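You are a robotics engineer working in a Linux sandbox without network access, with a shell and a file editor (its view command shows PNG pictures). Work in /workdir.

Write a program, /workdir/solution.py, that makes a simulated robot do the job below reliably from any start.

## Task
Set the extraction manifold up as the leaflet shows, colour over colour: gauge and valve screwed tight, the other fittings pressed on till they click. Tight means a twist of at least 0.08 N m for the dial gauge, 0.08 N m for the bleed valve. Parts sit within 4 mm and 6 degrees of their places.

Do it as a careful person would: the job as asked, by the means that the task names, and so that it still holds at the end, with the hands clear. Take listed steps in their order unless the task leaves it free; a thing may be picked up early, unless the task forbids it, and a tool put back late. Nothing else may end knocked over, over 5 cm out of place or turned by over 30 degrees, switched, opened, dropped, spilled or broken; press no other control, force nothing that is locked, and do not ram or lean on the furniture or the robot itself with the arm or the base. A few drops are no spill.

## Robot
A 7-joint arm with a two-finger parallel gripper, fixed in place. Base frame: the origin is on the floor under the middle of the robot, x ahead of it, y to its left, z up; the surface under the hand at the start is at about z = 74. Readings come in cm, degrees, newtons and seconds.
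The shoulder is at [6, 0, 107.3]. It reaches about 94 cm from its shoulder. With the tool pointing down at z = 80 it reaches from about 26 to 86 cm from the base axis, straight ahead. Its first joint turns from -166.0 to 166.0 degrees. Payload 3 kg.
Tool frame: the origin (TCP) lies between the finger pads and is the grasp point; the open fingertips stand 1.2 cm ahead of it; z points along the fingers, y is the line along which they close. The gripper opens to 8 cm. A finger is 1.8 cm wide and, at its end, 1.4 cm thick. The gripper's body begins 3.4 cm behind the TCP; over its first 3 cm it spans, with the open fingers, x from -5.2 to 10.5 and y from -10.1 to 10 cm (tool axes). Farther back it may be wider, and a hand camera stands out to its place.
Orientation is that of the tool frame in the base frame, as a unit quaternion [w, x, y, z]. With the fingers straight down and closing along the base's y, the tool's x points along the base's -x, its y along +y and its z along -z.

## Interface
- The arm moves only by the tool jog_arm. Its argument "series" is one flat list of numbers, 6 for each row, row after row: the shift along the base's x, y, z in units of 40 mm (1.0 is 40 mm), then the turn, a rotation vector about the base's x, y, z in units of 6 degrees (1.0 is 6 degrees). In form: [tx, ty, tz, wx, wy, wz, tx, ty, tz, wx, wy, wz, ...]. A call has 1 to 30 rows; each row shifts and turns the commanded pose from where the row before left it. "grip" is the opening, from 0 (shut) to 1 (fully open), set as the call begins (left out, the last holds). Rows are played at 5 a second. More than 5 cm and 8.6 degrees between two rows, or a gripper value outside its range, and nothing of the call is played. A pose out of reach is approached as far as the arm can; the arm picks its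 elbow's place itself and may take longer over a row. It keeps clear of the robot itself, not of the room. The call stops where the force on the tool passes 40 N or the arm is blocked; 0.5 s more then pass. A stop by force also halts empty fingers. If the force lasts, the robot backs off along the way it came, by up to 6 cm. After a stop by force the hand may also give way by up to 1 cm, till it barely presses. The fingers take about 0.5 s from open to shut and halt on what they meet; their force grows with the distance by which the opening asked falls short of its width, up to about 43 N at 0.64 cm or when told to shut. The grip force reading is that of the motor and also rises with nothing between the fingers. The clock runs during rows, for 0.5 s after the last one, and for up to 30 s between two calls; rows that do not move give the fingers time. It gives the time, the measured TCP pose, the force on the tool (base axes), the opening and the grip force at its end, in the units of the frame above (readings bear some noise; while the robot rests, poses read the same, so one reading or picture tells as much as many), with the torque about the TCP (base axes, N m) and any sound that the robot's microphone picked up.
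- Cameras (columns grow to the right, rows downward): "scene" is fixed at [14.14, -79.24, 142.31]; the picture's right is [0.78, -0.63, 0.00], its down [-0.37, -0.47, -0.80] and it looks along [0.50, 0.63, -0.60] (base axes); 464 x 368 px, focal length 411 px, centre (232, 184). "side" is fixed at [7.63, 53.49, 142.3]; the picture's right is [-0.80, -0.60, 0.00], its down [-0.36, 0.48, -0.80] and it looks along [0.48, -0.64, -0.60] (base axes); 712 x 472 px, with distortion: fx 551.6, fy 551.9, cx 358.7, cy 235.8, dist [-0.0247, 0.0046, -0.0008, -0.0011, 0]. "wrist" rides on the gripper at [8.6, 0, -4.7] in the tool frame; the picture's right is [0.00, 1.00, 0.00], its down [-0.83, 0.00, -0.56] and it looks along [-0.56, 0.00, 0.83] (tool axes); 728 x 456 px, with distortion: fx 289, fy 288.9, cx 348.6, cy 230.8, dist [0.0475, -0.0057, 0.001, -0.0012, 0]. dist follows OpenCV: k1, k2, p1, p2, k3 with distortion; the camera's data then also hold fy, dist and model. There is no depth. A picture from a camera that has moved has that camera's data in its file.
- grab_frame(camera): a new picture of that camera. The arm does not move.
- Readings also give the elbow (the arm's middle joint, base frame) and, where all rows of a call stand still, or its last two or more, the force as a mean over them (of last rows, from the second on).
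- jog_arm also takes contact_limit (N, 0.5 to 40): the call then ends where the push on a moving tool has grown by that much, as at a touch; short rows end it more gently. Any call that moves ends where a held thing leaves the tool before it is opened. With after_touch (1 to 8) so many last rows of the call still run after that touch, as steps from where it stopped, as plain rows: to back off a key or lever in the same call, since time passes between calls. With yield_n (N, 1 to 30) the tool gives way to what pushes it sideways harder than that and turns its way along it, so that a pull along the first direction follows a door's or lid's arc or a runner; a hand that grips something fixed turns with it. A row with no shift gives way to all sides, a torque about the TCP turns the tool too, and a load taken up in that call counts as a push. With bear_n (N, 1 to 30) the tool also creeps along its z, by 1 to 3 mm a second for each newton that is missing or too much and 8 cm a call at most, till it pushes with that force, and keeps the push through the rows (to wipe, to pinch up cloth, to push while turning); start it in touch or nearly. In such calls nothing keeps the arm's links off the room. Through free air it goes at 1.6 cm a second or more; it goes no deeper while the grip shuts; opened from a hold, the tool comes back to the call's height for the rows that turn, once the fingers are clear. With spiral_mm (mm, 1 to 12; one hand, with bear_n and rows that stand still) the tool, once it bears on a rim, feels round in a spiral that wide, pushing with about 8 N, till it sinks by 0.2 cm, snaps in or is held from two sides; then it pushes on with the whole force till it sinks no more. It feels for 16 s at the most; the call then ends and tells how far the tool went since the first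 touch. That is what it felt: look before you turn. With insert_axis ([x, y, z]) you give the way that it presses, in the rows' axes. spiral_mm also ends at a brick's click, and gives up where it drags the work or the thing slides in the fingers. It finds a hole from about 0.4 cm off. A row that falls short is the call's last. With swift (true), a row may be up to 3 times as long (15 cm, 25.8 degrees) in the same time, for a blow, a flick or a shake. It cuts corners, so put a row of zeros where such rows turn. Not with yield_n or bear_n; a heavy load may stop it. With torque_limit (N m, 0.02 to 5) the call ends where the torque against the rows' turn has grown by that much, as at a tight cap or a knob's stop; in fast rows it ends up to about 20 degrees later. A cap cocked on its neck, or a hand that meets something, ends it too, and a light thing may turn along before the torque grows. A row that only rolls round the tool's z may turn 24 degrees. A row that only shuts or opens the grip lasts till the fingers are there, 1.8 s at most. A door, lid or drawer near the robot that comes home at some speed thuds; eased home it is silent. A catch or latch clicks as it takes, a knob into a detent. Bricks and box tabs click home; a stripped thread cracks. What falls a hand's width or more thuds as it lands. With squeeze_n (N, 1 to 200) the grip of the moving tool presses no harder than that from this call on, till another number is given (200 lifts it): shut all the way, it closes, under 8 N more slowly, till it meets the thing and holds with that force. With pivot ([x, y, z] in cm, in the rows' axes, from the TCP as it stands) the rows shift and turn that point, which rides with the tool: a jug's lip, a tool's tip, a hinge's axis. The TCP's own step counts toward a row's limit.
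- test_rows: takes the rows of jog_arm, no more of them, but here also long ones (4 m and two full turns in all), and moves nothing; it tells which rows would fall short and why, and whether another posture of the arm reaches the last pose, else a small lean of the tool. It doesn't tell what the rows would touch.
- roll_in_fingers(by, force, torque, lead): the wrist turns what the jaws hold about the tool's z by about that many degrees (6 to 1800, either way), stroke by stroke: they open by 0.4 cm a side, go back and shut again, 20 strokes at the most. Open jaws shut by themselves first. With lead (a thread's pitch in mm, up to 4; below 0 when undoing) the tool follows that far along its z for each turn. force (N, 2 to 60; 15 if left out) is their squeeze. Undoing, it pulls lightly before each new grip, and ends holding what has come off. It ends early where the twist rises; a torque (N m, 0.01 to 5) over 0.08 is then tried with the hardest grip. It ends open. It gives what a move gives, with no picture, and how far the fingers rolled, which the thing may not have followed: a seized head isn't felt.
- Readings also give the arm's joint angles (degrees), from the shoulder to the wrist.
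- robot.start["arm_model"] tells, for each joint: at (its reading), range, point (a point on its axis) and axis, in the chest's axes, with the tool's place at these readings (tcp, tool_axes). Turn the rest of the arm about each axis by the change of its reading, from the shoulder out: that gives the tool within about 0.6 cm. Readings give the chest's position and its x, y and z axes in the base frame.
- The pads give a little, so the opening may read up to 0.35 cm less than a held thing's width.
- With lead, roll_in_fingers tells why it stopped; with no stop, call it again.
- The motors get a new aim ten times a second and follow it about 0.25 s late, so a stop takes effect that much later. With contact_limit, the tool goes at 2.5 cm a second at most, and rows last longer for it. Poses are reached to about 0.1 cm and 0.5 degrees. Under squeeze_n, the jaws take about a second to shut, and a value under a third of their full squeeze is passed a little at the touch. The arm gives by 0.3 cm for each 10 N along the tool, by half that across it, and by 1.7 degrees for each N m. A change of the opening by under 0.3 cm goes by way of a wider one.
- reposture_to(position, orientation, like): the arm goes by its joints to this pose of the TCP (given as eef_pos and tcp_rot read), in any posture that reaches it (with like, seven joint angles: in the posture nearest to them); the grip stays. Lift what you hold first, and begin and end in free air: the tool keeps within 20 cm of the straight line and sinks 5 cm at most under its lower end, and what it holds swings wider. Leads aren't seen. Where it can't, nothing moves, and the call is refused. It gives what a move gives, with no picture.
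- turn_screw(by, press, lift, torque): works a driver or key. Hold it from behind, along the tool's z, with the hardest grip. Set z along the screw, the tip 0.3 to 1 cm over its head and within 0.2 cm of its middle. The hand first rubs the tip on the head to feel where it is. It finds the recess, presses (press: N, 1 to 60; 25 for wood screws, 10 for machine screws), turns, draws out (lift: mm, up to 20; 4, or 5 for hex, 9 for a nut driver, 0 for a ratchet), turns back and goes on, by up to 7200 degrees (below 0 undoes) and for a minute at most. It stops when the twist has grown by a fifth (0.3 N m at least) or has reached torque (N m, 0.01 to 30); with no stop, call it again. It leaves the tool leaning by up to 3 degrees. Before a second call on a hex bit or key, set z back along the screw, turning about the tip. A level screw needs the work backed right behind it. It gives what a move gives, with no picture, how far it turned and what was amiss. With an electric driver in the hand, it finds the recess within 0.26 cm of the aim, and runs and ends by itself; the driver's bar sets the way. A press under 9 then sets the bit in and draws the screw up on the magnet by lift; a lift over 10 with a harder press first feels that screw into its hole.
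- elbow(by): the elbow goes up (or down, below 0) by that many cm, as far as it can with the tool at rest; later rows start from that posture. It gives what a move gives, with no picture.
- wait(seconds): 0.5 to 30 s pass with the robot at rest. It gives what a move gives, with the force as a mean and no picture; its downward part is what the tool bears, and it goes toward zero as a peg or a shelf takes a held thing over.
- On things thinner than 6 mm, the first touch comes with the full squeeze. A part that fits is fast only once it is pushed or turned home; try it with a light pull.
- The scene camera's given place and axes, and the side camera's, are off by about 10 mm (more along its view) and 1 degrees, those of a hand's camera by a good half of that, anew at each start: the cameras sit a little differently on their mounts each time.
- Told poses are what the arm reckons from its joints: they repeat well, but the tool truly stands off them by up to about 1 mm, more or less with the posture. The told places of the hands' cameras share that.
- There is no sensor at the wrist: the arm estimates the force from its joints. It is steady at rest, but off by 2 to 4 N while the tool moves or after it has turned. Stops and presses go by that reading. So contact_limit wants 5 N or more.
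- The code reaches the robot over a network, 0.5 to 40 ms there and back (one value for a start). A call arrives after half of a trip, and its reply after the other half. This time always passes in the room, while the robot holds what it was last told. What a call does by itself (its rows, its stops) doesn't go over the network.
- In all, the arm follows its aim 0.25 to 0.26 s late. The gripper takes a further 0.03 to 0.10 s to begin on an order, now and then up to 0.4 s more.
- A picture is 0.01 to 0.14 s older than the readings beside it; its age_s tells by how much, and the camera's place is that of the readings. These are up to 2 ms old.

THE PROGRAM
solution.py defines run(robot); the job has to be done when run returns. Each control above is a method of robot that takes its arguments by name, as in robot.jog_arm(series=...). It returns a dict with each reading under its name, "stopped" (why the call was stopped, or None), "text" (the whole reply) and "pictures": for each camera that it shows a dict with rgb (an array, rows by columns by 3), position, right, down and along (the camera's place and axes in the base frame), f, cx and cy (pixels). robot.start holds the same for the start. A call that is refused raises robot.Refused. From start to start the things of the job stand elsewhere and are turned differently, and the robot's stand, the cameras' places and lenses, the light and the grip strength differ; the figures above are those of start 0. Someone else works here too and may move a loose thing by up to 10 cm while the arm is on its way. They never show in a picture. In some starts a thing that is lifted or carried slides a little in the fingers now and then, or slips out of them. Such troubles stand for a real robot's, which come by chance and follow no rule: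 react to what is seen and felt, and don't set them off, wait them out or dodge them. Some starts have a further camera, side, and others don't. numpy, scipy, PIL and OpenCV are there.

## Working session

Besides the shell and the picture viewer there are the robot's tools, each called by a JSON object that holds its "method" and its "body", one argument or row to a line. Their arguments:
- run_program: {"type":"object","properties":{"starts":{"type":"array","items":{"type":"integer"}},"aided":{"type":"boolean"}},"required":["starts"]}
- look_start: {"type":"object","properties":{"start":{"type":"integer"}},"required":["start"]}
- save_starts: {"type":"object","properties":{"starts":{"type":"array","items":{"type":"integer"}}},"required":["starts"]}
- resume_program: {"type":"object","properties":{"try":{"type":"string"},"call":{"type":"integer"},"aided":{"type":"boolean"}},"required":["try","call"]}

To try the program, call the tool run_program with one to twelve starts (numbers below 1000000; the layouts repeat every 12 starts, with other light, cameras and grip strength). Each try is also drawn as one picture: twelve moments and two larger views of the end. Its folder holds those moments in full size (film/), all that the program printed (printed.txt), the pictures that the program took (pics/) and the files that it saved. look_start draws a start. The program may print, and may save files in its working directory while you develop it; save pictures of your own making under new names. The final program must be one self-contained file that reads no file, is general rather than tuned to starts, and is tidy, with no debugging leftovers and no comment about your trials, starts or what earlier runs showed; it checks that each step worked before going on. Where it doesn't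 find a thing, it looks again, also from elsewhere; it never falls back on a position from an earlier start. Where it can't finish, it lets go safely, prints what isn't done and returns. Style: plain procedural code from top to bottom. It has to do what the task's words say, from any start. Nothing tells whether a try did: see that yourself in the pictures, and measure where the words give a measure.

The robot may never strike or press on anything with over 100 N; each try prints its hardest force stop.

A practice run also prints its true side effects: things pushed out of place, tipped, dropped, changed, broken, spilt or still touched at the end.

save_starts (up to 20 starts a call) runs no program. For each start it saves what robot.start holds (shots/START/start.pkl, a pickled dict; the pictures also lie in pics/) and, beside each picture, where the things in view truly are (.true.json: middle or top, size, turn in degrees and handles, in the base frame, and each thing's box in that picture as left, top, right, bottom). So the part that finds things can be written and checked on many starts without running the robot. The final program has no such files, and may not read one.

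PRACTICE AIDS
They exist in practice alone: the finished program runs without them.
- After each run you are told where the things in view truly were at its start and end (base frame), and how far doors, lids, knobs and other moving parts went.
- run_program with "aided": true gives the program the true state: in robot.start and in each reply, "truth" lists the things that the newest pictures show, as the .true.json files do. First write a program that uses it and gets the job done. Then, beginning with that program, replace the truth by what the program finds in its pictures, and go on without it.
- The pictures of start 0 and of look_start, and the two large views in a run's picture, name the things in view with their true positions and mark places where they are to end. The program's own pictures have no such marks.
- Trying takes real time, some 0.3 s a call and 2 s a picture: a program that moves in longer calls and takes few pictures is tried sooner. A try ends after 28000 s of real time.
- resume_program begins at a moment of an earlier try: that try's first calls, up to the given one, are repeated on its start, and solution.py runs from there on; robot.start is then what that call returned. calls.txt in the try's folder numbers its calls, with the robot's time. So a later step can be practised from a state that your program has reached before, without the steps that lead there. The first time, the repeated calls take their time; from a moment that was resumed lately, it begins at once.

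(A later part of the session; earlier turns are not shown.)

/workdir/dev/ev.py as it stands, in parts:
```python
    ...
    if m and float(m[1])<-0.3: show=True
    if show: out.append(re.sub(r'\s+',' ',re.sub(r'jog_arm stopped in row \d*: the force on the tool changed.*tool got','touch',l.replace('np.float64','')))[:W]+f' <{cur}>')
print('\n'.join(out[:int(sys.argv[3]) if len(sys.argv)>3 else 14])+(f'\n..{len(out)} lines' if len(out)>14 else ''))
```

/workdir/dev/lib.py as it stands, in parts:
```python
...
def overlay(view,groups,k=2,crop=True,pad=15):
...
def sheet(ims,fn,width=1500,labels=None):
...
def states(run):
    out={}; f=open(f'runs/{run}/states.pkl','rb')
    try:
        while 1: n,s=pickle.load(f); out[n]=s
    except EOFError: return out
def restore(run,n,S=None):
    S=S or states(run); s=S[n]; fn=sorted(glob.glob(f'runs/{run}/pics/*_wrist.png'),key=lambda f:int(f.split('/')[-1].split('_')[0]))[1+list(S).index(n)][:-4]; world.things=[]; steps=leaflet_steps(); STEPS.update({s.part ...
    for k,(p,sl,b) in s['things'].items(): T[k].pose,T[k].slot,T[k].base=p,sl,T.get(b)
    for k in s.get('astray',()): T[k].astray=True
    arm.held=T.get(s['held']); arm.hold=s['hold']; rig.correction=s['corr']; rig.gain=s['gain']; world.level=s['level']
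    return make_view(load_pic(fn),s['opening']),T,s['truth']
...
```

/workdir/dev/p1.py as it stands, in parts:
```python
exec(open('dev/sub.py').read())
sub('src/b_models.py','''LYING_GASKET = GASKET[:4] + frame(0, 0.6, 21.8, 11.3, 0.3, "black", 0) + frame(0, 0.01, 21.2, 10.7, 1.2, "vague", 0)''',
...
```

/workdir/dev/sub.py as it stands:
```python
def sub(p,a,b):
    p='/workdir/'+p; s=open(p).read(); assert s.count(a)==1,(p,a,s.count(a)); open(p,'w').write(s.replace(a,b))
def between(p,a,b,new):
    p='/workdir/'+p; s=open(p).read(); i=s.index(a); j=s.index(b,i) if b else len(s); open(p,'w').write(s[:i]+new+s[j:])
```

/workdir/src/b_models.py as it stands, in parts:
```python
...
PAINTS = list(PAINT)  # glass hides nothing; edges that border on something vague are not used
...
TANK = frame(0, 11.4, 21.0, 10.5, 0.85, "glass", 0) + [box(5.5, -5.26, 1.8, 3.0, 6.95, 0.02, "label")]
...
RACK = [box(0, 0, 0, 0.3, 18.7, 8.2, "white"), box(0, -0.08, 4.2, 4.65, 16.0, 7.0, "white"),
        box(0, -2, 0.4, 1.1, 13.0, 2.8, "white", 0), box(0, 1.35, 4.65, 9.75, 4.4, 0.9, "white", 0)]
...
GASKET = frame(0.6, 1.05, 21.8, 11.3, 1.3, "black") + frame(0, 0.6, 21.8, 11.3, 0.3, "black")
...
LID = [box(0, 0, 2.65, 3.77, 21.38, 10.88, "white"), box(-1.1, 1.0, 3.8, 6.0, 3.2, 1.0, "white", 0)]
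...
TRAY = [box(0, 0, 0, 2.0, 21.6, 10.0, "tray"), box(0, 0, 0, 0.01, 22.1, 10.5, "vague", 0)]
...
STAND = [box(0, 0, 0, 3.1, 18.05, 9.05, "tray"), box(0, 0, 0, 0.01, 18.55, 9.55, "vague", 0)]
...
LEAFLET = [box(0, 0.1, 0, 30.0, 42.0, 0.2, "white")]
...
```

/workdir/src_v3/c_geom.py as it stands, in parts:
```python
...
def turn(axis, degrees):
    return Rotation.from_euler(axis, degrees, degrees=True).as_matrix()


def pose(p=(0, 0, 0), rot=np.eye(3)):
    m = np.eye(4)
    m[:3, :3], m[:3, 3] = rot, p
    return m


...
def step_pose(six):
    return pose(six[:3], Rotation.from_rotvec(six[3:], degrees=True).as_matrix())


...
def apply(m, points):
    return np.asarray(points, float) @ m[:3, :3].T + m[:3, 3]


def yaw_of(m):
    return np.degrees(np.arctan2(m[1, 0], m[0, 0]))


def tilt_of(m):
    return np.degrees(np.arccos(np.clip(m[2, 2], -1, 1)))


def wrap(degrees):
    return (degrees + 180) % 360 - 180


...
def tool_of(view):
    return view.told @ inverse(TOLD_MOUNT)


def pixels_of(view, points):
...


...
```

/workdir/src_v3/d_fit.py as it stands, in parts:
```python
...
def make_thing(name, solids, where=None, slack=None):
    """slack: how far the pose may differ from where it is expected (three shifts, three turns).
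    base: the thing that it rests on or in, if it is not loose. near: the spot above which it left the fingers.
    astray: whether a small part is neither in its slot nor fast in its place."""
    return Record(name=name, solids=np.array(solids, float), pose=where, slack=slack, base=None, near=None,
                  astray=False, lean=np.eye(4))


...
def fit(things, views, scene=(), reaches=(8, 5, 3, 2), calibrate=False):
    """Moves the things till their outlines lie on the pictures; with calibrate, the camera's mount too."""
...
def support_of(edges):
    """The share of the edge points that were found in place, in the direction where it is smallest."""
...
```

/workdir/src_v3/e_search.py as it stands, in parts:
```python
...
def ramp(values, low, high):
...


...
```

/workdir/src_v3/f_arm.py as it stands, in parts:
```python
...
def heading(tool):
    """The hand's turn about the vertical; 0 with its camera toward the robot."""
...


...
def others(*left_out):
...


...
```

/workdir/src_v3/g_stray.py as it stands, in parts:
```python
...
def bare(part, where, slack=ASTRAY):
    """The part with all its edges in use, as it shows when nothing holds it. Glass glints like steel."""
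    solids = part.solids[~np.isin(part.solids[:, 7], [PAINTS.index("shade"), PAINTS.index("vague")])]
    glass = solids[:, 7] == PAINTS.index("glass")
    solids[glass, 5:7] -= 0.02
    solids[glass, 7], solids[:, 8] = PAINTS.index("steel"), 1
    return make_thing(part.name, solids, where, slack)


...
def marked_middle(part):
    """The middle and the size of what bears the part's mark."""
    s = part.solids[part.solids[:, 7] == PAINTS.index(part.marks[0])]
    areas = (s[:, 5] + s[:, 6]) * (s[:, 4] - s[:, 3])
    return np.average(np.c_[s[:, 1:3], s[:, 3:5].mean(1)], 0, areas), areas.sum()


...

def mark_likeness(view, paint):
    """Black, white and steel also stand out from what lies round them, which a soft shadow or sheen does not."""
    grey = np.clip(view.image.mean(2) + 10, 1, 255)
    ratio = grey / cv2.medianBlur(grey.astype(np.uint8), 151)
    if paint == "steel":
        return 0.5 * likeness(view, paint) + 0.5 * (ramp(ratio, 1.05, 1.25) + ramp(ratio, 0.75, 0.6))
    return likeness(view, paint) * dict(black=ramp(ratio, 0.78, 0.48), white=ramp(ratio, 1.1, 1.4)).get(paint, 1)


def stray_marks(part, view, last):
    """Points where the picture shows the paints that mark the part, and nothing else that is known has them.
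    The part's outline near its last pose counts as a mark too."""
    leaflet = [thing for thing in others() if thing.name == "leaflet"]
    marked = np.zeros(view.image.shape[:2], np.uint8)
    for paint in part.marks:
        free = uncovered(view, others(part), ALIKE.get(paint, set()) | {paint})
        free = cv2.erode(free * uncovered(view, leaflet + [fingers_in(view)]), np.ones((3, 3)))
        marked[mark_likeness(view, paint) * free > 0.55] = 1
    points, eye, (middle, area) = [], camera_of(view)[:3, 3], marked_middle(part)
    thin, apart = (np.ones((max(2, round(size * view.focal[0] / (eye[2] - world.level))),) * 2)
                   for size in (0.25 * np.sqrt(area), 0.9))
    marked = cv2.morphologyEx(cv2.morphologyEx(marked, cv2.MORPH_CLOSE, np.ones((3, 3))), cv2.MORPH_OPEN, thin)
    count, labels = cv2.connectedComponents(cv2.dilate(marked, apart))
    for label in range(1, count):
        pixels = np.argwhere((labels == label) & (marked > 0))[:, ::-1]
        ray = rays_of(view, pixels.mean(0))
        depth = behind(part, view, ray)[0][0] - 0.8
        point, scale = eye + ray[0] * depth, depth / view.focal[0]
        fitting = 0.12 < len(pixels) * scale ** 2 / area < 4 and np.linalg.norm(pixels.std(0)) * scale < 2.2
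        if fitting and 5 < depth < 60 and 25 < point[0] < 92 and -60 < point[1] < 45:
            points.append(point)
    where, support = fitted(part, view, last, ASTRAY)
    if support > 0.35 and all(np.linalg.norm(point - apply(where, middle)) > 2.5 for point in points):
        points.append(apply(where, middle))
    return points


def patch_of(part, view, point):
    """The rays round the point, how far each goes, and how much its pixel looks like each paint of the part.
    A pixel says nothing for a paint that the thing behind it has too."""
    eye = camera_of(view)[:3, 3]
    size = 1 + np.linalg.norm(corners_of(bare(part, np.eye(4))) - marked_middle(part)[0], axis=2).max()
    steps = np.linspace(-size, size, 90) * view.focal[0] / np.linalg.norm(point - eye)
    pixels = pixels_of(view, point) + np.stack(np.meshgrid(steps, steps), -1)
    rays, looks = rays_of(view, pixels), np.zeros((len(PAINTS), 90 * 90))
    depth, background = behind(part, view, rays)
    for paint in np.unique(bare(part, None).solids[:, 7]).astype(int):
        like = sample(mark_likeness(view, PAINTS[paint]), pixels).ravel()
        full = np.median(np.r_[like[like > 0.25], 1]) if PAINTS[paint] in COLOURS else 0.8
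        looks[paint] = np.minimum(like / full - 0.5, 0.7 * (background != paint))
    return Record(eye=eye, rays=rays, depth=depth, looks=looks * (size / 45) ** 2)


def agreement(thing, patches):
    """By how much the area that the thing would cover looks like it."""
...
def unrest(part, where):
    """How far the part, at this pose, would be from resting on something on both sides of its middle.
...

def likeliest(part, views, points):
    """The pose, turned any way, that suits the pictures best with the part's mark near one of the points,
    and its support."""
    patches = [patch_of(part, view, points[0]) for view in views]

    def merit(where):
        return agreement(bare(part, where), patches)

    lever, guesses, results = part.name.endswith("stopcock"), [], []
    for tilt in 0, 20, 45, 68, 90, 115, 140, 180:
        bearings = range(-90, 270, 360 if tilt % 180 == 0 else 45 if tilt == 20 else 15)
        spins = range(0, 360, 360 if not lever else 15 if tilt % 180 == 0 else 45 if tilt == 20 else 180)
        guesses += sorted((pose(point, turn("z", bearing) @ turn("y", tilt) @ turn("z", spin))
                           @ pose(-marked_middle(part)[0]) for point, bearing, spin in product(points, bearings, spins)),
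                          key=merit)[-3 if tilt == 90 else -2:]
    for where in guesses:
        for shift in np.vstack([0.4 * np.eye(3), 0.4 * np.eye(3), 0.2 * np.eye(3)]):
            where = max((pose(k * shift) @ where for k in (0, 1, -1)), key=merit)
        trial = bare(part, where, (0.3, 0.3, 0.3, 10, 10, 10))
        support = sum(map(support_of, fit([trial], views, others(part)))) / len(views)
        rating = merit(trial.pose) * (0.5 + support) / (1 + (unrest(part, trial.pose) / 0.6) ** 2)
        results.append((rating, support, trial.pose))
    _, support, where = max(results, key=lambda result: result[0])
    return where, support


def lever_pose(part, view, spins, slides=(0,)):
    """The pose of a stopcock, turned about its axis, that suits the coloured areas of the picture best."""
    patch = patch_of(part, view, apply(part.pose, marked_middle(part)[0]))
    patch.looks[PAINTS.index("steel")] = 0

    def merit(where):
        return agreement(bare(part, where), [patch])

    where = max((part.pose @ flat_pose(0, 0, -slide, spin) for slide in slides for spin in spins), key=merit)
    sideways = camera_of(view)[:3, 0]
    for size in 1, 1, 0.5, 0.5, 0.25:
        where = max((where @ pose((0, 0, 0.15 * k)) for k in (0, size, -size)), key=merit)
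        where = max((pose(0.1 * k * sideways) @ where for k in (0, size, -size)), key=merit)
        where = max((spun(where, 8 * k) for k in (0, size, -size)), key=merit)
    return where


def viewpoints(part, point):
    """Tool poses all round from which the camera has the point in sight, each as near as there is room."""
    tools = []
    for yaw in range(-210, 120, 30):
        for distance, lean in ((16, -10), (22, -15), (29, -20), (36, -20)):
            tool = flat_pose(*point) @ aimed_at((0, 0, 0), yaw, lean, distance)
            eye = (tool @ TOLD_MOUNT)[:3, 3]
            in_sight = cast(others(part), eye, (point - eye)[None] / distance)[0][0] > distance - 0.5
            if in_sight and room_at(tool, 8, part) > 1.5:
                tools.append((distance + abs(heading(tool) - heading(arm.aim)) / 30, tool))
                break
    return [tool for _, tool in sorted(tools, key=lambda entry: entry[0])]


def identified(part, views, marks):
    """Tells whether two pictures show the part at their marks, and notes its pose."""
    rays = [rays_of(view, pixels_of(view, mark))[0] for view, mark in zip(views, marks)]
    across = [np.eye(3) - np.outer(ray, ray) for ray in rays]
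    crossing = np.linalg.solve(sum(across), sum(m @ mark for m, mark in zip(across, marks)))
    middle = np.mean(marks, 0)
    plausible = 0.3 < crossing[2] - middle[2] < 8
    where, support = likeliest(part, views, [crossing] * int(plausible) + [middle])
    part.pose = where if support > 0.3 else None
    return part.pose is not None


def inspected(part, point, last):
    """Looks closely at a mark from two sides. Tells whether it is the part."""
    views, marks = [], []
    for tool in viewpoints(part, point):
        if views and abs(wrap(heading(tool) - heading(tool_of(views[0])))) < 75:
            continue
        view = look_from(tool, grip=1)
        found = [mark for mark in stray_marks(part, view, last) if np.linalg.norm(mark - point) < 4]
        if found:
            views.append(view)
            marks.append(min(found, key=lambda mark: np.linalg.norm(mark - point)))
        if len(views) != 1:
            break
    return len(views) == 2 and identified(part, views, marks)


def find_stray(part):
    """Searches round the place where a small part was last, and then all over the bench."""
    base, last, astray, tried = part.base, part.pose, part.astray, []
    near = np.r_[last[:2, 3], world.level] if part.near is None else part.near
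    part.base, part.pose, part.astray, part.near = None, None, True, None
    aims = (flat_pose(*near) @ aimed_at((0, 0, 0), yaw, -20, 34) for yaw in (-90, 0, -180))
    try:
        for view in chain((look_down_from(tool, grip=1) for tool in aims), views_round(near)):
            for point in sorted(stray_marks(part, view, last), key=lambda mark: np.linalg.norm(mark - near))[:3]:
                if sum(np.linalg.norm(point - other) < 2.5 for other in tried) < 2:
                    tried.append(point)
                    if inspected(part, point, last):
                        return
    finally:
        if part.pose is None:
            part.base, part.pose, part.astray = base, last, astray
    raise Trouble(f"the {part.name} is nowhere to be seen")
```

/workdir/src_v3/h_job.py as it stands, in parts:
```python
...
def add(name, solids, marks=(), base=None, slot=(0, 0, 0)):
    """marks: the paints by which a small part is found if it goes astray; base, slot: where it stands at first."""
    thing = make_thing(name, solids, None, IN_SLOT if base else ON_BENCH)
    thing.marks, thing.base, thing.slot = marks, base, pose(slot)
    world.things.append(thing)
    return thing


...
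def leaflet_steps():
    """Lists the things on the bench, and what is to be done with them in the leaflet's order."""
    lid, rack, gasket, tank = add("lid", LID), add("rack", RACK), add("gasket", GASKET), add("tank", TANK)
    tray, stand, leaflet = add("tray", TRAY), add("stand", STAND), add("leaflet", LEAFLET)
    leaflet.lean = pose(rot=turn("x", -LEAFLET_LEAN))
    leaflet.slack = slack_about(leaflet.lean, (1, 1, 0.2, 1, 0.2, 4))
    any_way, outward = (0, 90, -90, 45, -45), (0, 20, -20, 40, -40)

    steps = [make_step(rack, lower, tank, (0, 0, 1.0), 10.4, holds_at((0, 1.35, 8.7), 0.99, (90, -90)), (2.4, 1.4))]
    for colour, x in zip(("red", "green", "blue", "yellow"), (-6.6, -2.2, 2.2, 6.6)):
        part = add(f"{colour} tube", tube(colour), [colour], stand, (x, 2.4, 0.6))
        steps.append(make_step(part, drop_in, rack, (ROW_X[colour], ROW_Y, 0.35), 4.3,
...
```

```bash
cd /workdir; for k in $(seq 12 23); do echo "$k: $(grep -e DROP -e LANDED -e 'left the tool' runs/026_start$k/log.txt | sed -e 's/  */ /g' -e 's/jog_arm stopped.*/NATURAL/' -e 's/ \* / /' | tr '\n' ';')"; done
cat > dev/t42.py <<'EOF'
exec(open('dev/lib.py').read())
import re
ims=[];labs=[]
for k in (14,15,17,18,22,19,20,21):
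    run=f'026_start{k}'; n=[int(re.match(r'\[(\d+)',l)[1]) for l in open(f'runs/{run}/log.txt') if 'LANDED' in l][-1]
    S=states(run); ns=[m for m in S if m>=n][:2]
    view,T,truth=restore(run,ns[1 if k in(14,15,17,18,22) else 0],S); ims.append(cv2.resize(np.clip(view.image[::-1,::-1,::-1]*1.15,0,255).astype(np.uint8),None,fx=0.68,fy=0.68,interpolation=cv2.INTER_AREA)); labs.append(k)
sheet(ims,'o.png',labels=labs)
EOF
python3 dev/t42.py
```

```text
12: [81|134] DROP lid 5.1;[85|139] LANDED lid ([42.8, -11.6, 77.0], -116.0, 0);
13: [83|132] DROP lid 8.9;[87|138] LANDED lid ([54.3, -11.4, 86.3], -95.0, 0);
14: [56|93] DROP gasket 5.4;[60|100] LANDED gasket ([54.8, -12.2, 85.4], -74.0, 7);
15: [35|60] DROP rack 6.8;[40|67] LANDED rack ([48.3, -10.0, 77.6], -94.0, 97);
16: [35|61] DROP rack 5.8;[39|67] LANDED rack ([43.0, -14.4, 78.9], -70.0, 0);[62|96] DROP rack 6.6;[66|103] LANDED rack ([56.6, -9.5, 79.9], -70.0, 0);
17: [81|130] DROP lid 7.8;[86|136] LANDED lid ([40.2, -2.0, 77.0], -96.0, 0);[105|165] DROP lid 5.1;[109|170] LANDED lid ([30.0, 0.6, 76.7], -117.0, 159);
18: [31|49] DROP rack 3.3;[36|57] LANDED rack ([66.2, 13.9, 78.9], -89.0, 0);[50|72] DROP rack 4.2;[55|82] LANDED rack ([51.6, -4.0, 90.4], -68.0, 0);
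19: [34|62] LANDED rack ([73.7, 16.8, 78.9], -94.0, 0);[53|83] DROP rack 8.6;[57|88] LANDED rack ([38.7, -1.3, 78.9], 173.0, 0);
20: [33|54] DROP rack 3.4;[38|63] LANDED rack ([65.8, 10.6, 78.9], -83.0, 0);[54|81] DROP rack 6.3;[59|89] LANDED rack ([53.0, -14.7, 78.9], -63.0, 0);
21: [81|129] DROP lid 5.4;[85|135] LANDED lid ([39.6, -8.6, 77.0], -94.0, 0);
22: [55|91] DROP gasket 5.6;[59|97] LANDED gasket ([58.1, -9.1, 85.5], -100.0, 6);
23: [38|64] DROP rack 8.9;[42|70] LANDED rack ([62.4, -9.3, 79.9], -111.0, 0);
```

View /workdir/o.png

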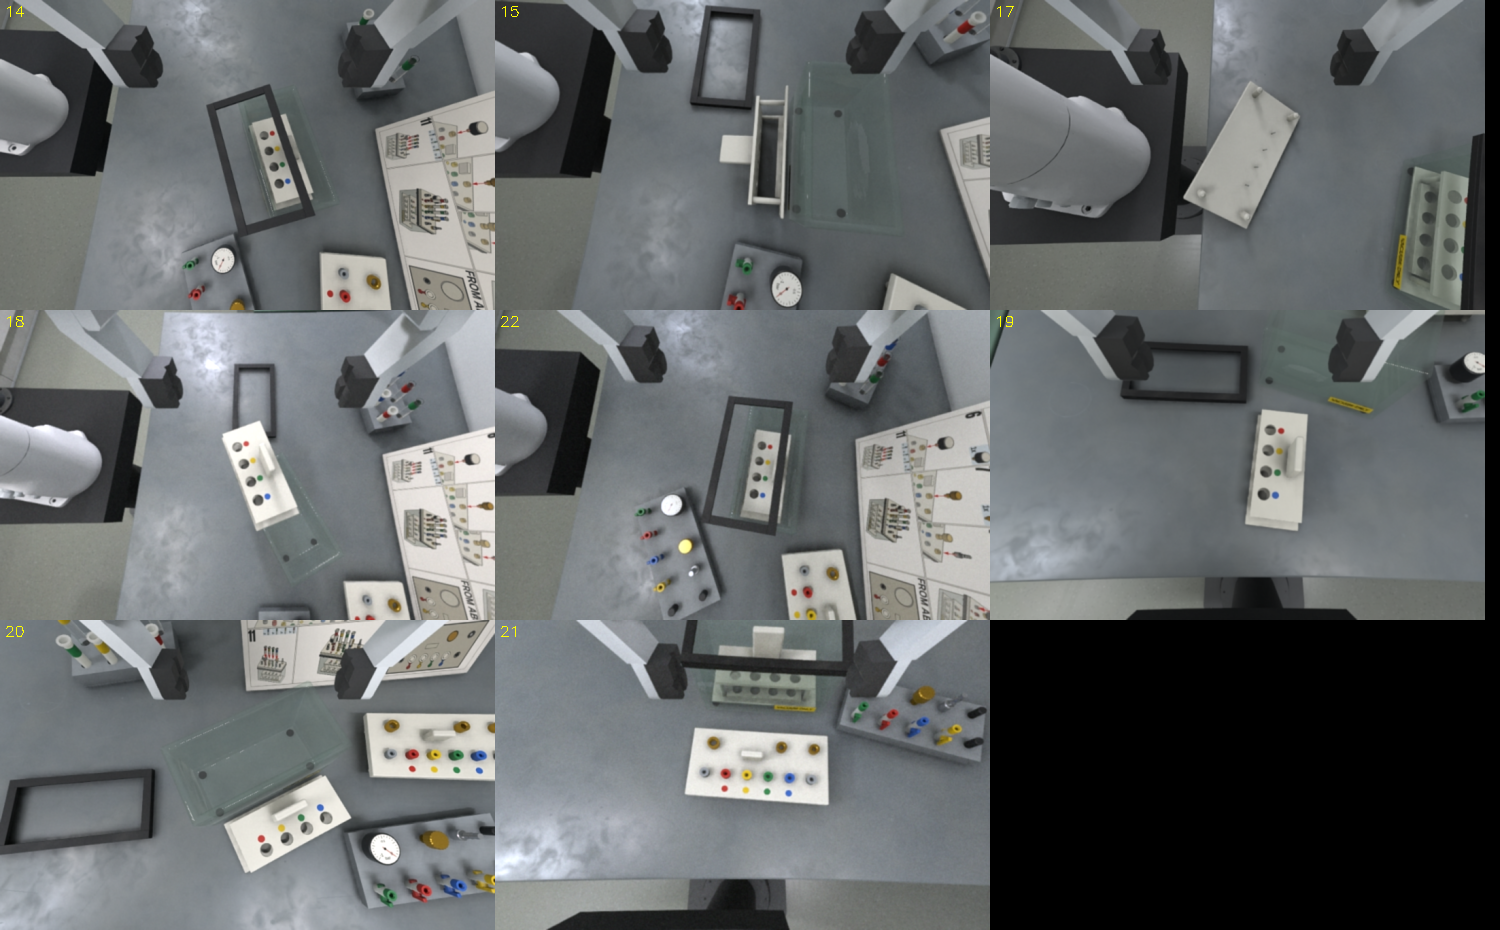

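```bash
cd /workdir; cat > dev/p2.py <<'EOF'
exec(open('dev/sub.py').read())
G='src/g_stray.py'
sub('src/d_fit.py','''    astray: whether a small part is neither in its slot nor fast in its place."""
    return Record(name=name, solids=np.array(solids, float), pose=where, slack=slack, base=None, near=None,
                  astray=False, lean=np.eye(4))''','''    astray: whether a part is neither where it was laid out nor fast in its place."""
    solids = np.array(solids, float)
    return Record(name=name, solids=solids, pose=where, slack=slack, base=None, near=None, astray=False,
                  lean=np.eye(4), big=solids[:, 5].max() > 5)''')
sub(G,'''    """The part with all its edges in use, as it shows when nothing holds it. Glass glints like steel."""
''','''    """The part as it shows when nothing holds it: a small one with all its edges. Glass glints like steel."""
    if part.big:
        return make_thing(part.name, part.solids, where, slack)
''')
sub(G,'''    areas = (s[:, 5] + s[:, 6]) * (s[:, 4] - s[:, 3])''','''    areas = np.maximum((s[:, 5] + s[:, 6]) * (s[:, 4] - s[:, 3]), 2 * s[:, 5] * s[:, 6])''')
sub(G,'''for size in (0.25 * np.sqrt(area), 0.9))''','''for size in (0.3 if part.big else 0.25 * np.sqrt(area), 0.9))''')
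sub(G,'''        fitting = 0.12 < len(pixels) * scale ** 2 / area < 4 and np.linalg.norm(pixels.std(0)) * scale < 2.2
        if fitting and 5 < depth < 60 and 25 < point[0] < 92 and -60 < point[1] < 45:''',
'''        share, extent = len(pixels) * scale ** 2 / area, np.linalg.norm(pixels.std(0)) * scale
        fitting = 0.12 < share < 4 and (3 < extent < 16 if part.big else extent < 2.2)
        if fitting and 5 < depth < 70 and 25 < point[0] < 97 and -60 < point[1] < 45:''')
between(G,'def likeliest','def lever_pose','''def turnings(part, tilt):
    """The ways in which the part may lie at this tilt."""
    bearings = range(-90, 270, 360 if tilt % 180 == 0 else 45 if tilt == 20 else 15)
    if part.big:
        spins = range(0, 360, 10 if tilt % 180 == 0 else 15 if tilt == 20 else 30 if tilt == 45 else 90)
    elif part.name.endswith("stopcock"):
        spins = range(0, 360, 15 if tilt % 180 == 0 else 45 if tilt == 20 else 180)
    else:
        spins = [0]
    return [turn("z", bearing) @ turn("y", tilt) @ turn("z", spin) for bearing, spin in product(bearings, spins)]


def likeliest(part, views, points):
    """The pose, turned any way, that suits the pictures best with the part's mark near one of the points,
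    and its support."""
    patches, middle = [patch_of(part, view, points[0]) for view in views], marked_middle(part)[0]

    def merit(where):
        return agreement(bare(part, where), patches)

    guesses, results = [], []
    for tilt in 0, 20, 45, 68, 90, 115, 140, 180:
        poses = (pose(point, rot) @ pose(-middle) for point, rot in product(points, turnings(part, tilt)))
        guesses += sorted(poses, key=merit)[-3 if tilt == 90 else -2:]
    motions = np.diag([1, 1, 1, 6, 6, 6]) if part.big else 0.4 * np.eye(6)[:3]
    for where in guesses:
        for size, motion in product((2, 1, 1, 0.5, 0.5) if part.big else (1, 1, 0.5), motions):
            steps = (pose(middle) @ step_pose(k * motion) @ pose(-middle) for k in (0, size, -size))
            where = max((where @ step for step in steps), key=merit)
        trial = bare(part, where, (0.3, 0.3, 0.3, 10, 10, 10))
        support = sum(map(support_of, fit([trial], views, others(part)))) / len(views)
        rating = merit(trial.pose) * (0.5 + support)
        results.append((rating if part.big else rating / (1 + (unrest(part, trial.pose) / 0.6) ** 2),
                        support, trial.pose))
    _, support, where = max(results, key=lambda result: result[0])
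    return where, support


''')
sub(G,'''        for distance, lean in ((16, -10), (22, -15), (29, -20), (36, -20)):''','''        for distance, lean in ((38, -20),) if part.big else ((16, -10), (22, -15), (29, -20), (36, -20)):''')
sub(G,'''    plausible = 0.3 < crossing[2] - middle[2] < 8
    where, support = likeliest(part, views, [crossing] * int(plausible) + [middle])''','''    points = [crossing, middle] if 0.3 < crossing[2] - middle[2] < 8 else [middle]
    where, support = likeliest(part, views, [crossing] if part.big else points)''')
sub(G,'''if np.linalg.norm(mark - point) < 4]''','''if np.linalg.norm(mark - point) < (15 if part.big else 4)]''')
sub(G,'''where a small part was last''','''where a part was last''')
H='src/h_job.py'
sub(H,'''    lid, rack, gasket, tank = add("lid", LID), add("rack", RACK), add("gasket", GASKET), add("tank", TANK)
    tray, stand, leaflet = add("tray", TRAY), add("stand", STAND), add("leaflet", LEAFLET)''','''    lid, rack, gasket = add("lid", LID, ["white"]), add("rack", RACK, ["white"]), add("gasket", GASKET, ["black"])
    tank, tray, stand, leaflet = add("tank", TANK), add("tray", TRAY), add("stand", STAND), add("leaflet", LEAFLET)''')
sub(H,'the paints by which a small part is found','the paints by which a part is found')
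EOF
python3 dev/p2.py
cat > dev/t43.py <<'EOF'
exec(open('dev/lib.py').read())
import re,time
ims=[];labs=[]
for a in sys.argv[1:]:
    run,name=a.split(':')
    L=[int(re.match(r'\[(\d+)',l)[1]) for l in open(f'runs/{run}/log.txt') if 'LANDED' in l or 'slipped' in l][-1]
    S=states(run); ns=[m for m in S if m>=L]
    V=[restore(run,m,S) for m in ns[:7]]; T,truth=V[-1][1:]; part=T[name]; last=part.pose; part.pose=None; part.astray=True
    t=V[0][2][name][0]; M=[stray_marks(part,v[0],last) for v in V]
    print(run,t['centre'],t['yaw'],t['tilt'],[np.round(m).astype(int).tolist() for m in M])
    ok=[i for i,m in enumerate(M) if m]
    if len(ok)<2: continue
    i=ok[0]; j=next((j for j in ok if abs(wrap(heading(tool_of(V[j][0]))-heading(tool_of(V[i][0]))))>75),ok[1])
    views=[V[i][0],V[j][0]]; marks=[min(M[k],key=lambda m:np.linalg.norm(m-t['centre'])) for k in (i,j)]
    t0=time.time(); r=identified(part,views,marks)
    if r: print('   ',(i,j),apply(part.pose,(0,0,t['size'][2]/2)).round(1),round(yaw_of(part.pose)),round(tilt_of(part.pose)),'t',round(time.time()-t0))
    else: print('   not identified'); continue
    tr=bare(part,part.pose); g=fit([tr],views,others(part),(2,)); print('    sup',[round(support_of(e),2) for e in g])
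    for v in views: ims.append(overlay(v,g,1,pad=25)); labs.append(run[-2:])
sheet(ims,'o.png',labels=labs)
EOF
export OMP_NUM_THREADS=1; python3 dev/t43.py 026_start14:gasket 026_start22:gasket 026_start15:rack 026_start18:rack 026_start16:rack 026_start13:lid 026_start17:lid 025_start28:rack 025_start29:gasket 026_start19:rack 2>&1 | sed 's/np.float64//g'
```

```text
026_start14 [54.8, -12.2, 85.4] -74.0 7 [[[56, -11, 80], [54, -35, 75]], [[81, -32, 75], [55, -14, 75], [83, 4, 75]], [[82, 3, 75], [55, -15, 75]], [[52, -7, 75], [60, -9, 85], [61, -28, 75]], [[54, -36, 75], [56, -11, 80]], [[56, -13, 80], [55, -38, 75]], [[56, -7, 80], [67, -37, 75]]]
   not identified
026_start22 [58.1, -9.1, 85.5] -100.0 6 [[[58, -10, 80]], [[78, -31, 75], [56, -11, 75], [80, 7, 75]], [[58, -11, 76]], [[58, -10, 80]], [[49, -22, 75], [59, -9, 80], [78, -33, 75]], [[48, -20, 75], [62, -10, 81], [57, -9, 76]], [[61, -5, 80], [64, -31, 78]]]
    (0, 1) [58.1 -9.1 85.5] 80 5 t 15
    sup [(0.98), (0.99)]
026_start15 [48.3, -10.0, 77.6] -94.0 97 [[[47, -10, 75]], [[48, -9, 75]], [[48, -11, 75]], [[49, -11, 75]], [[50, -10, 75]], [[49, -11, 75]], [[50, -7, 75]]]
    (0, 1) [ 47.7 -11.4  76.5] 85 89 t 25
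    sup [(0.31), (0.41)]
026_start18 [51.6, -4.0, 90.4] -68.0 0 [[], [[52, -2, 75]], [[51, -6, 75]], [[54, -5, 75]], [[54, -2, 75]], [[57, -1, 75]], [[61, 14, 74]]]
    (1, 2) [51.6 -4.  90.5] -68 0 t 24
    sup [(0.98), (1.0)]
026_start16 [56.6, -9.5, 79.9] -70.0 0 [[[58, -9, 75]], [[57, -9, 75]], [[56, -9, 75]], [[57, -9, 75]], [[58, -9, 75], [38, 27, 74]], [[59, -9, 75]], [[60, -6, 75]]]
    (0, 1) [56.6 -9.4 80. ] -71 10 t 26
    sup [(0.58), (0.54)]
026_start13 [54.3, -11.4, 86.3] -95.0 0 [[[57, -25, 75], [59, 3, 75]], [[54, -10, 80]], [[54, -13, 80]], [[55, -12, 84]], [[55, -11, 82]], [[59, -24, 75], [62, -2, 75]], [[63, 7, 74], [63, -16, 75]]]
   not identified
026_start17 [30.0, 0.6, 76.7] -117.0 159 [[], [[26, -6, 75]], [[29, 1, 75]], [[33, 8, 75], [26, -6, 75]], [[26, -6, 75], [33, 8, 75]], [[36, 7, 75]], []]
   not identified
025_start28 [56.2, -7.8, 84.9] -70.0 44 [[], [[55, -13, 75], [62, -21, 74]], [[68, -10, 74]], [[62, -1, 75]], [], [], []]
   not identified
025_start29 [59.0, -10.7, 86.0] -109.0 4 [[], [[69, -25, 74]], [[59, -12, 85]], [[68, -16, 75]], [[70, -3, 75], [67, -38, 75]], [[59, -7, 80]], [[69, -9, 74], [68, -36, 74]]]
    (1, 2) [ 59.  -10.7  86. ] 71 4 t 17
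    sup [(0.97), (0.99)]
026_start19 [38.7, -1.3, 78.9] 173.0 0 [[[38, -2, 75]], [], [], [[36, -2, 75]], [[42, -1, 75]], [], [[43, 2, 75]]]
   not identified
```

```bash
cd /workdir; sed -i 's/^    t0=time.time(); r=identified(part,views,marks)/    t0=time.time(); r=identified(part,views,marks); part.pose=LAST[0]; r=True/; s/^ims=\[\];labs=\[\]/ims=[];labs=[];LAST=[0]; _lk=likeliest\ndef likeliest(p,v,pts):\n    r=_lk(p,v,pts); LAST[0]=r[0]; print("    pts",np.round(pts,1)); return r/' dev/t43.py; export OMP_NUM_THREADS=1; python3 dev/t43.py 026_start14:gasket 026_start15:rack  026_start16:rack 026_start13:lid 025_start28:rack 026_start19:rack 2>&1 | sed 's/np.float64//g' | grep -v '^0'
```

```text
    pts [[ 55.4 -12.7  80.7]]
    (0, 1) [ 55.9 -13.8  79.9] -78 143 t 16
    sup [(0.3), (0.17)]
    pts [[ 48.  -10.2  78.2]]
    (0, 1) [ 47.7 -11.4  76.5] 85 89 t 25
    sup [(0.31), (0.41)]
    pts [[57.2 -9.3 76.6]]
    (0, 1) [56.6 -9.4 80. ] -71 10 t 25
    sup [(0.58), (0.54)]
    pts [[ 52.1 -15.3  95.4]]
    (0, 1) [ 55.  -11.1  89.7] -95 147 t 30
    sup [(0.13), (0.32)]
    pts [[53.7 -3.3 88.1]]
    (1, 2) [60.8 -7.6 88.7] -74 50 t 25
    sup [(0.18), (0.0)]
    pts [[34.3  1.6 91.5]]
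    (0, 3) [32.6  2.  85.1] -152 69 t 25
    sup [(0.1), (0.03)]
```

View /workdir/o.png

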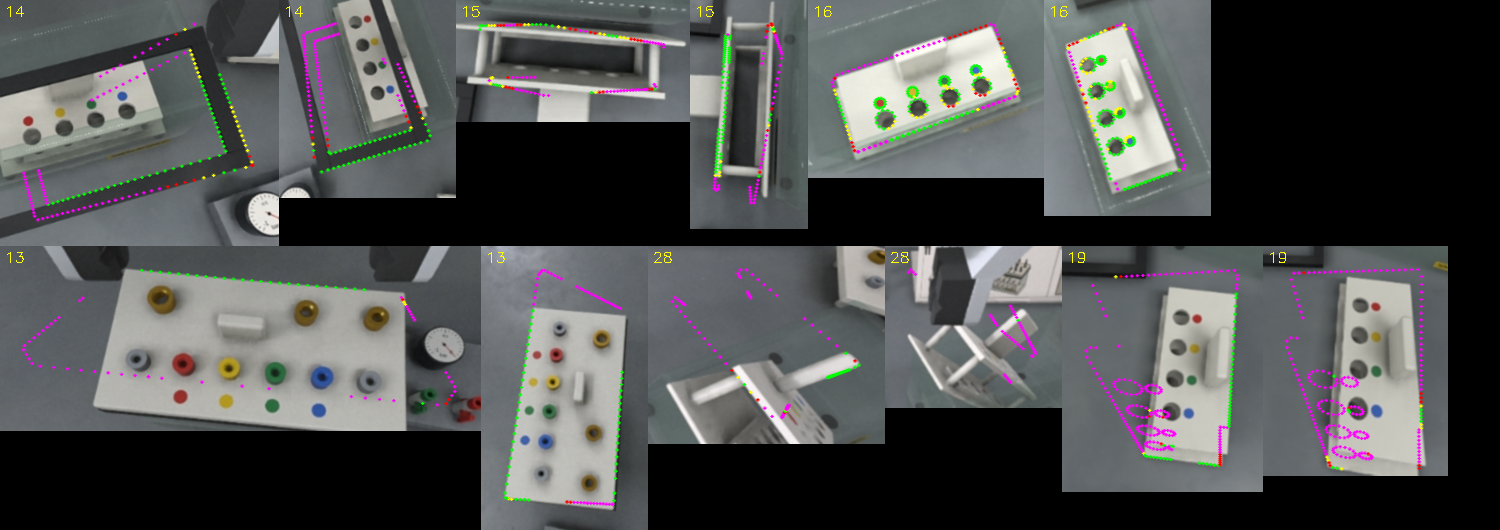

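```bash
cd /workdir; cat > dev/p3.py <<'EOF'
exec(open('dev/sub.py').read())
G='src/g_stray.py'; H='src/h_job.py'
sub(H,'add("lid", LID, ["white"]), add("rack", RACK, ["white"])','add("lid", LID, ["green"]), add("rack", RACK, ["green"])')
sub(G,'def mark_likeness(view, paint):','def mark_likeness(part, view, paint):')
sub(G,'''    ratio = grey / cv2.medianBlur(grey.astype(np.uint8), 151)''','''    ratio = grey / (np.median(grey) if part.big else cv2.medianBlur(grey.astype(np.uint8), 151))''')
sub(G,'mark_likeness(view, paint) * free','mark_likeness(part, view, paint) * free')
sub(G,'mark_likeness(view, PAINTS[paint])','mark_likeness(part, view, PAINTS[paint])')
sub(G,'''for size in (0.3 if part.big else 0.25 * np.sqrt(area), 0.9))''','''for size in (min(0.75, 0.25 * np.sqrt(area)), 0.9))''')
sub(G,'''        fitting = 0.12 < share < 4 and (3 < extent < 16 if part.big else extent < 2.2)''',
'''        fitting = 0.12 < share < (9 if part.big else 4) and (5 < extent < 16 if area > 30 else extent < 2.2)''')
EOF
python3 dev/p3.py; export OMP_NUM_THREADS=1; sed -i 's/M=\[stray_marks(part,v\[0\],last) for v in V\]/part.marks=STEPS[name].part.marks; M=[stray_marks(part,v[0],last) for v in V]/; s/for m in ns\[:7\]/for m in ns[:9]/' dev/t43.py
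(python3 dev/t43.py 026_start15:rack  026_start16:rack 026_start13:lid 025_start28:rack 026_start19:rack 026_start18:rack 026_start20:rack 2>&1 | sed 's/np.float64//g')
```

```text
026_start15 [48.3, -10.0, 77.6] -94.0 97 [[], [], [], [], [], [], [], [], []]
026_start16 [56.6, -9.5, 79.9] -70.0 0 [[[59, -11, 75]], [[57, -10, 75]], [[57, -13, 75]], [[58, -12, 75]], [[58, -10, 75]], [[59, -12, 75]], [], [[62, -14, 74]], [[57, -9, 75]]]
    pts [[ 56.8 -11.   79.9]]
    (0, 1) [56.6 -9.4 79.8] -70 0 t 24
    sup [(0.97), (0.86)]
026_start13 [54.3, -11.4, 86.3] -95.0 0 [[[51, -13, 80], [55, -13, 80]], [[51, -11, 80], [50, -12, 87]], [[50, -13, 87], [52, -15, 80]], [[51, -15, 77], [53, -14, 80]], [[50, -12, 87], [53, -12, 80]], [[52, -14, 80], [55, -14, 80]], [[54, -9, 80], [55, -11, 83]], [[56, -18, 80], [65, -24, 74]], [[52, -9, 80]]]
    pts [[ 50.8 -13.1  91.6]]
    (0, 1) [ 54.3 -11.4  86.2] -95 0 t 28
    sup [(0.96), (0.95)]
025_start28 [56.2, -7.8, 84.9] -70.0 44 [[], [], [], [], [[57, -4, 75]], [[63, -4, 75]], [], [], []]
    pts [[56.2 -8.8 83.6]]
    (4, 5) [59.3 -6.6 77.7] -133 70 t 24
    sup [(0.03), (0.2)]
026_start19 [38.7, -1.3, 78.9] 173.0 0 [[[38, -1, 75]], [], [], [[38, -1, 75]], [[37, 0, 75]], [], [], [], []]
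    pts [[37.2 -0.6 78.9]]
    (0, 3) [38.7 -1.3 78.9] 173 0 t 24
    sup [(1.0), (1.0)]
026_start18 [51.6, -4.0, 90.4] -68.0 0 [[[63, 1, 75]], [[52, -3, 75]], [[52, -10, 75]], [[55, -9, 75]], [[55, -4, 75]], [[59, -5, 75]], [[63, 9, 74]], [[69, -15, 74]], []]
    pts [[51.8 -5.6 90.4]]
    (0, 1) [51.6 -3.9 90.4] -68 0 t 24
    sup [(0.97), (0.98)]
026_start20 [53.0, -14.7, 78.9] -63.0 0 [[[54, -17, 75], [53, -16, 79]], [], [[53, -20, 75], [53, -16, 79]], [[52, -15, 75], [53, -16, 79]], [[52, -14, 75], [53, -16, 79]], [[54, -19, 75], [53, -16, 79]], [[54, -20, 75], [53, -16, 79]], [[52, -14, 75], [53, -16, 79]], [[52, -14, 75], [53, -16, 79]]]
    pts [[ 53.4 -16.3  78.7]]
    (0, 3) [ 53.  -14.7  78.9] -63 0 t 24
    sup [(0.99), (1.0)]
```

```bash
cd /workdir; cat > dev/t44.py <<'EOF'
exec(open('dev/lib.py').read())
run='025_start28'; S=states(run); ns=[m for m in S if m>=40][:9]
V=[restore(run,m,S) for m in ns]; part=V[-1][1]['rack']; part.pose=None
ims=[]
for v,_,_ in V[:8]:
    p=pixels_of(v,np.array([56.2,-7.8,84.9])).astype(int); x0,y0=np.clip(p-(120,110),0,(728-240,456-220))
    ims.append(cv2.resize(np.clip(v.image[y0:y0+220,x0:x0+240][::-1,::-1,::-1]*1.15,0,255).astype(np.uint8),None,fx=1.55,fy=1.55))
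sheet(ims,'o.png',labels=range(8))
EOF
python3 dev/t44.py
```

```text
(no output)
```

View /workdir/o.png

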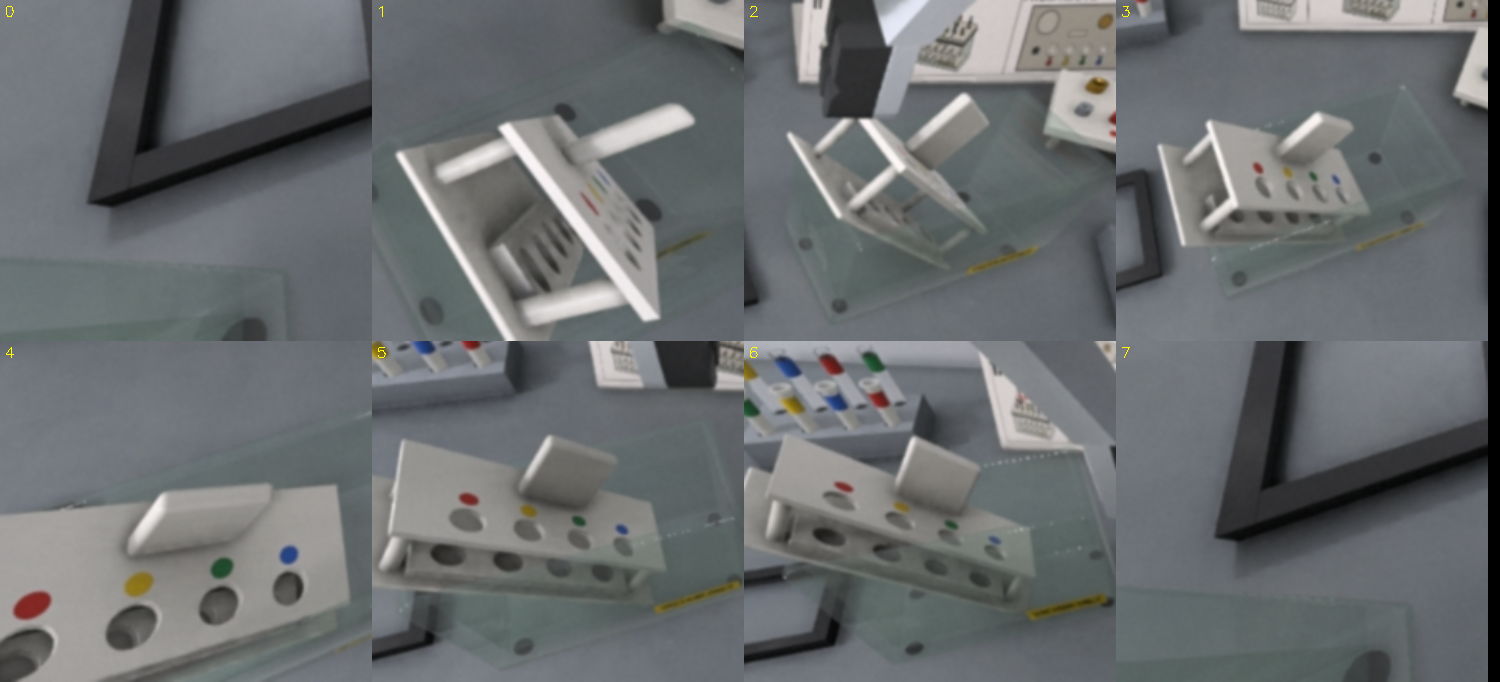

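```bash
cd /workdir; cat > dev/p4.py <<'EOF'
exec(open('dev/sub.py').read())
G='src/g_stray.py'; H='src/h_job.py'
sub(G,'''    if paint == "steel":
        return 0.5 * likeness''','''    if paint == "white" and part.big:  # some of its faces are always in the shade
        return ramp(ratio, 1.03, 1.25)
    if paint == "steel":
        return 0.5 * likeness''')
EOF
python3 dev/p4.py; export OMP_NUM_THREADS=1;
(python3 dev/t43.py 025_start28:rack 026_start16:rack 026_start13:lid 026_start19:rack 026_start18:rack 026_start21:lid 2>&1 | sed 's/np.float64//g' | grep -v '^0' | tr -d '\n' | sed 's/pts/\npts/g')
```

```text
    
pts [[56.2 -8.8 83.6]]    (4, 5) [56.1 -8.  85. ] -70 46 t 25    sup [(0.66), (0.27)]    
pts [[ 56.8 -11.   79.9]]    (0, 1) [56.6 -9.4 79.8] -70 0 t 26    sup [(0.97), (0.87)]    
pts [[ 50.8 -13.1  91.6]]    (0, 1) [ 54.3 -11.4  86.2] -95 0 t 30    sup [(0.96), (0.94)]    
pts [[37.2 -0.6 78.9]]    (0, 3) [38.7 -1.3 78.9] 173 0 t 27    sup [(1.0), (1.0)]    
pts [[51.8 -5.6 90.4]]    (0, 1) [51.6 -3.9 90.4] -68 0 t 25    sup [(0.97), (0.98)]    
pts [[ 37.4 -10.3  78.1]]    (0, 1) [39.7 -8.7 76.9] -94 0 t 28    sup [(0.95), (0.86)]
```

```bash
cd /workdir; python3 - <<'EOF'
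import glob,re
for f in sorted(glob.glob('runs/0*/log.txt')):
    cur=None; picked=set()
    for l in open(f):
        m=re.match(r'\[(\d+)\|(\d+)\] mount (.*)',l)
        if m: cur=m[3]
        if 'picked' in l or 'slipped' in l: picked.add(cur)
        m=re.match(r'\[(\d+)\|(\d+)\] +TRUTH (.*?) \[(.*?)\] (\S+) -> \[(.*?)\] (\S+)',l)
        if m and m[3] not in picked and not any(k in m[3] for k in ('tube','stopcock')): print(f[5:16],m[2],'during',cur,':',m[3],m[4],'->',m[6],m[5],m[7])
EOF
grep -h -A12 'mount lid' runs/026_start1[237]/log.txt | grep picked | cut -c1-90
```

```text
016_start10 42 during rack : rack 69.9, 13.5, 78.9 -> 66.8, 18.7, 78.9 -91.0 -94.0
022_start19 53 during rack : rack 69.5, 16.3, 78.9 -> 70.7, 22.1, 78.9 -82.0 -82.0
022_start22 50 during rack : rack 69.9, 13.5, 78.9 -> 70.5, 19.1, 78.9 -91.0 -91.0
022_start22 52 during rack : rack 70.5, 19.1, 78.9 -> 71.0, 23.5, 78.9 -91.0 -91.0
025_start28 52 during rack : rack 68.5, 17.8, 78.9 -> 68.1, 9.1, 78.9 -93.0 -93.0
[78|127]    picked w 0.99 heading 98 slant 0 lean 0 room 3.26 [0.  0.3]
[78|124]    picked w 0.99 heading 113 slant 0 lean 0 room 2.23 [0.  0.3]
[78|123]    picked w 0.99 heading 116 slant 0 lean 0 room 1.68 [0.  0.3]
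```

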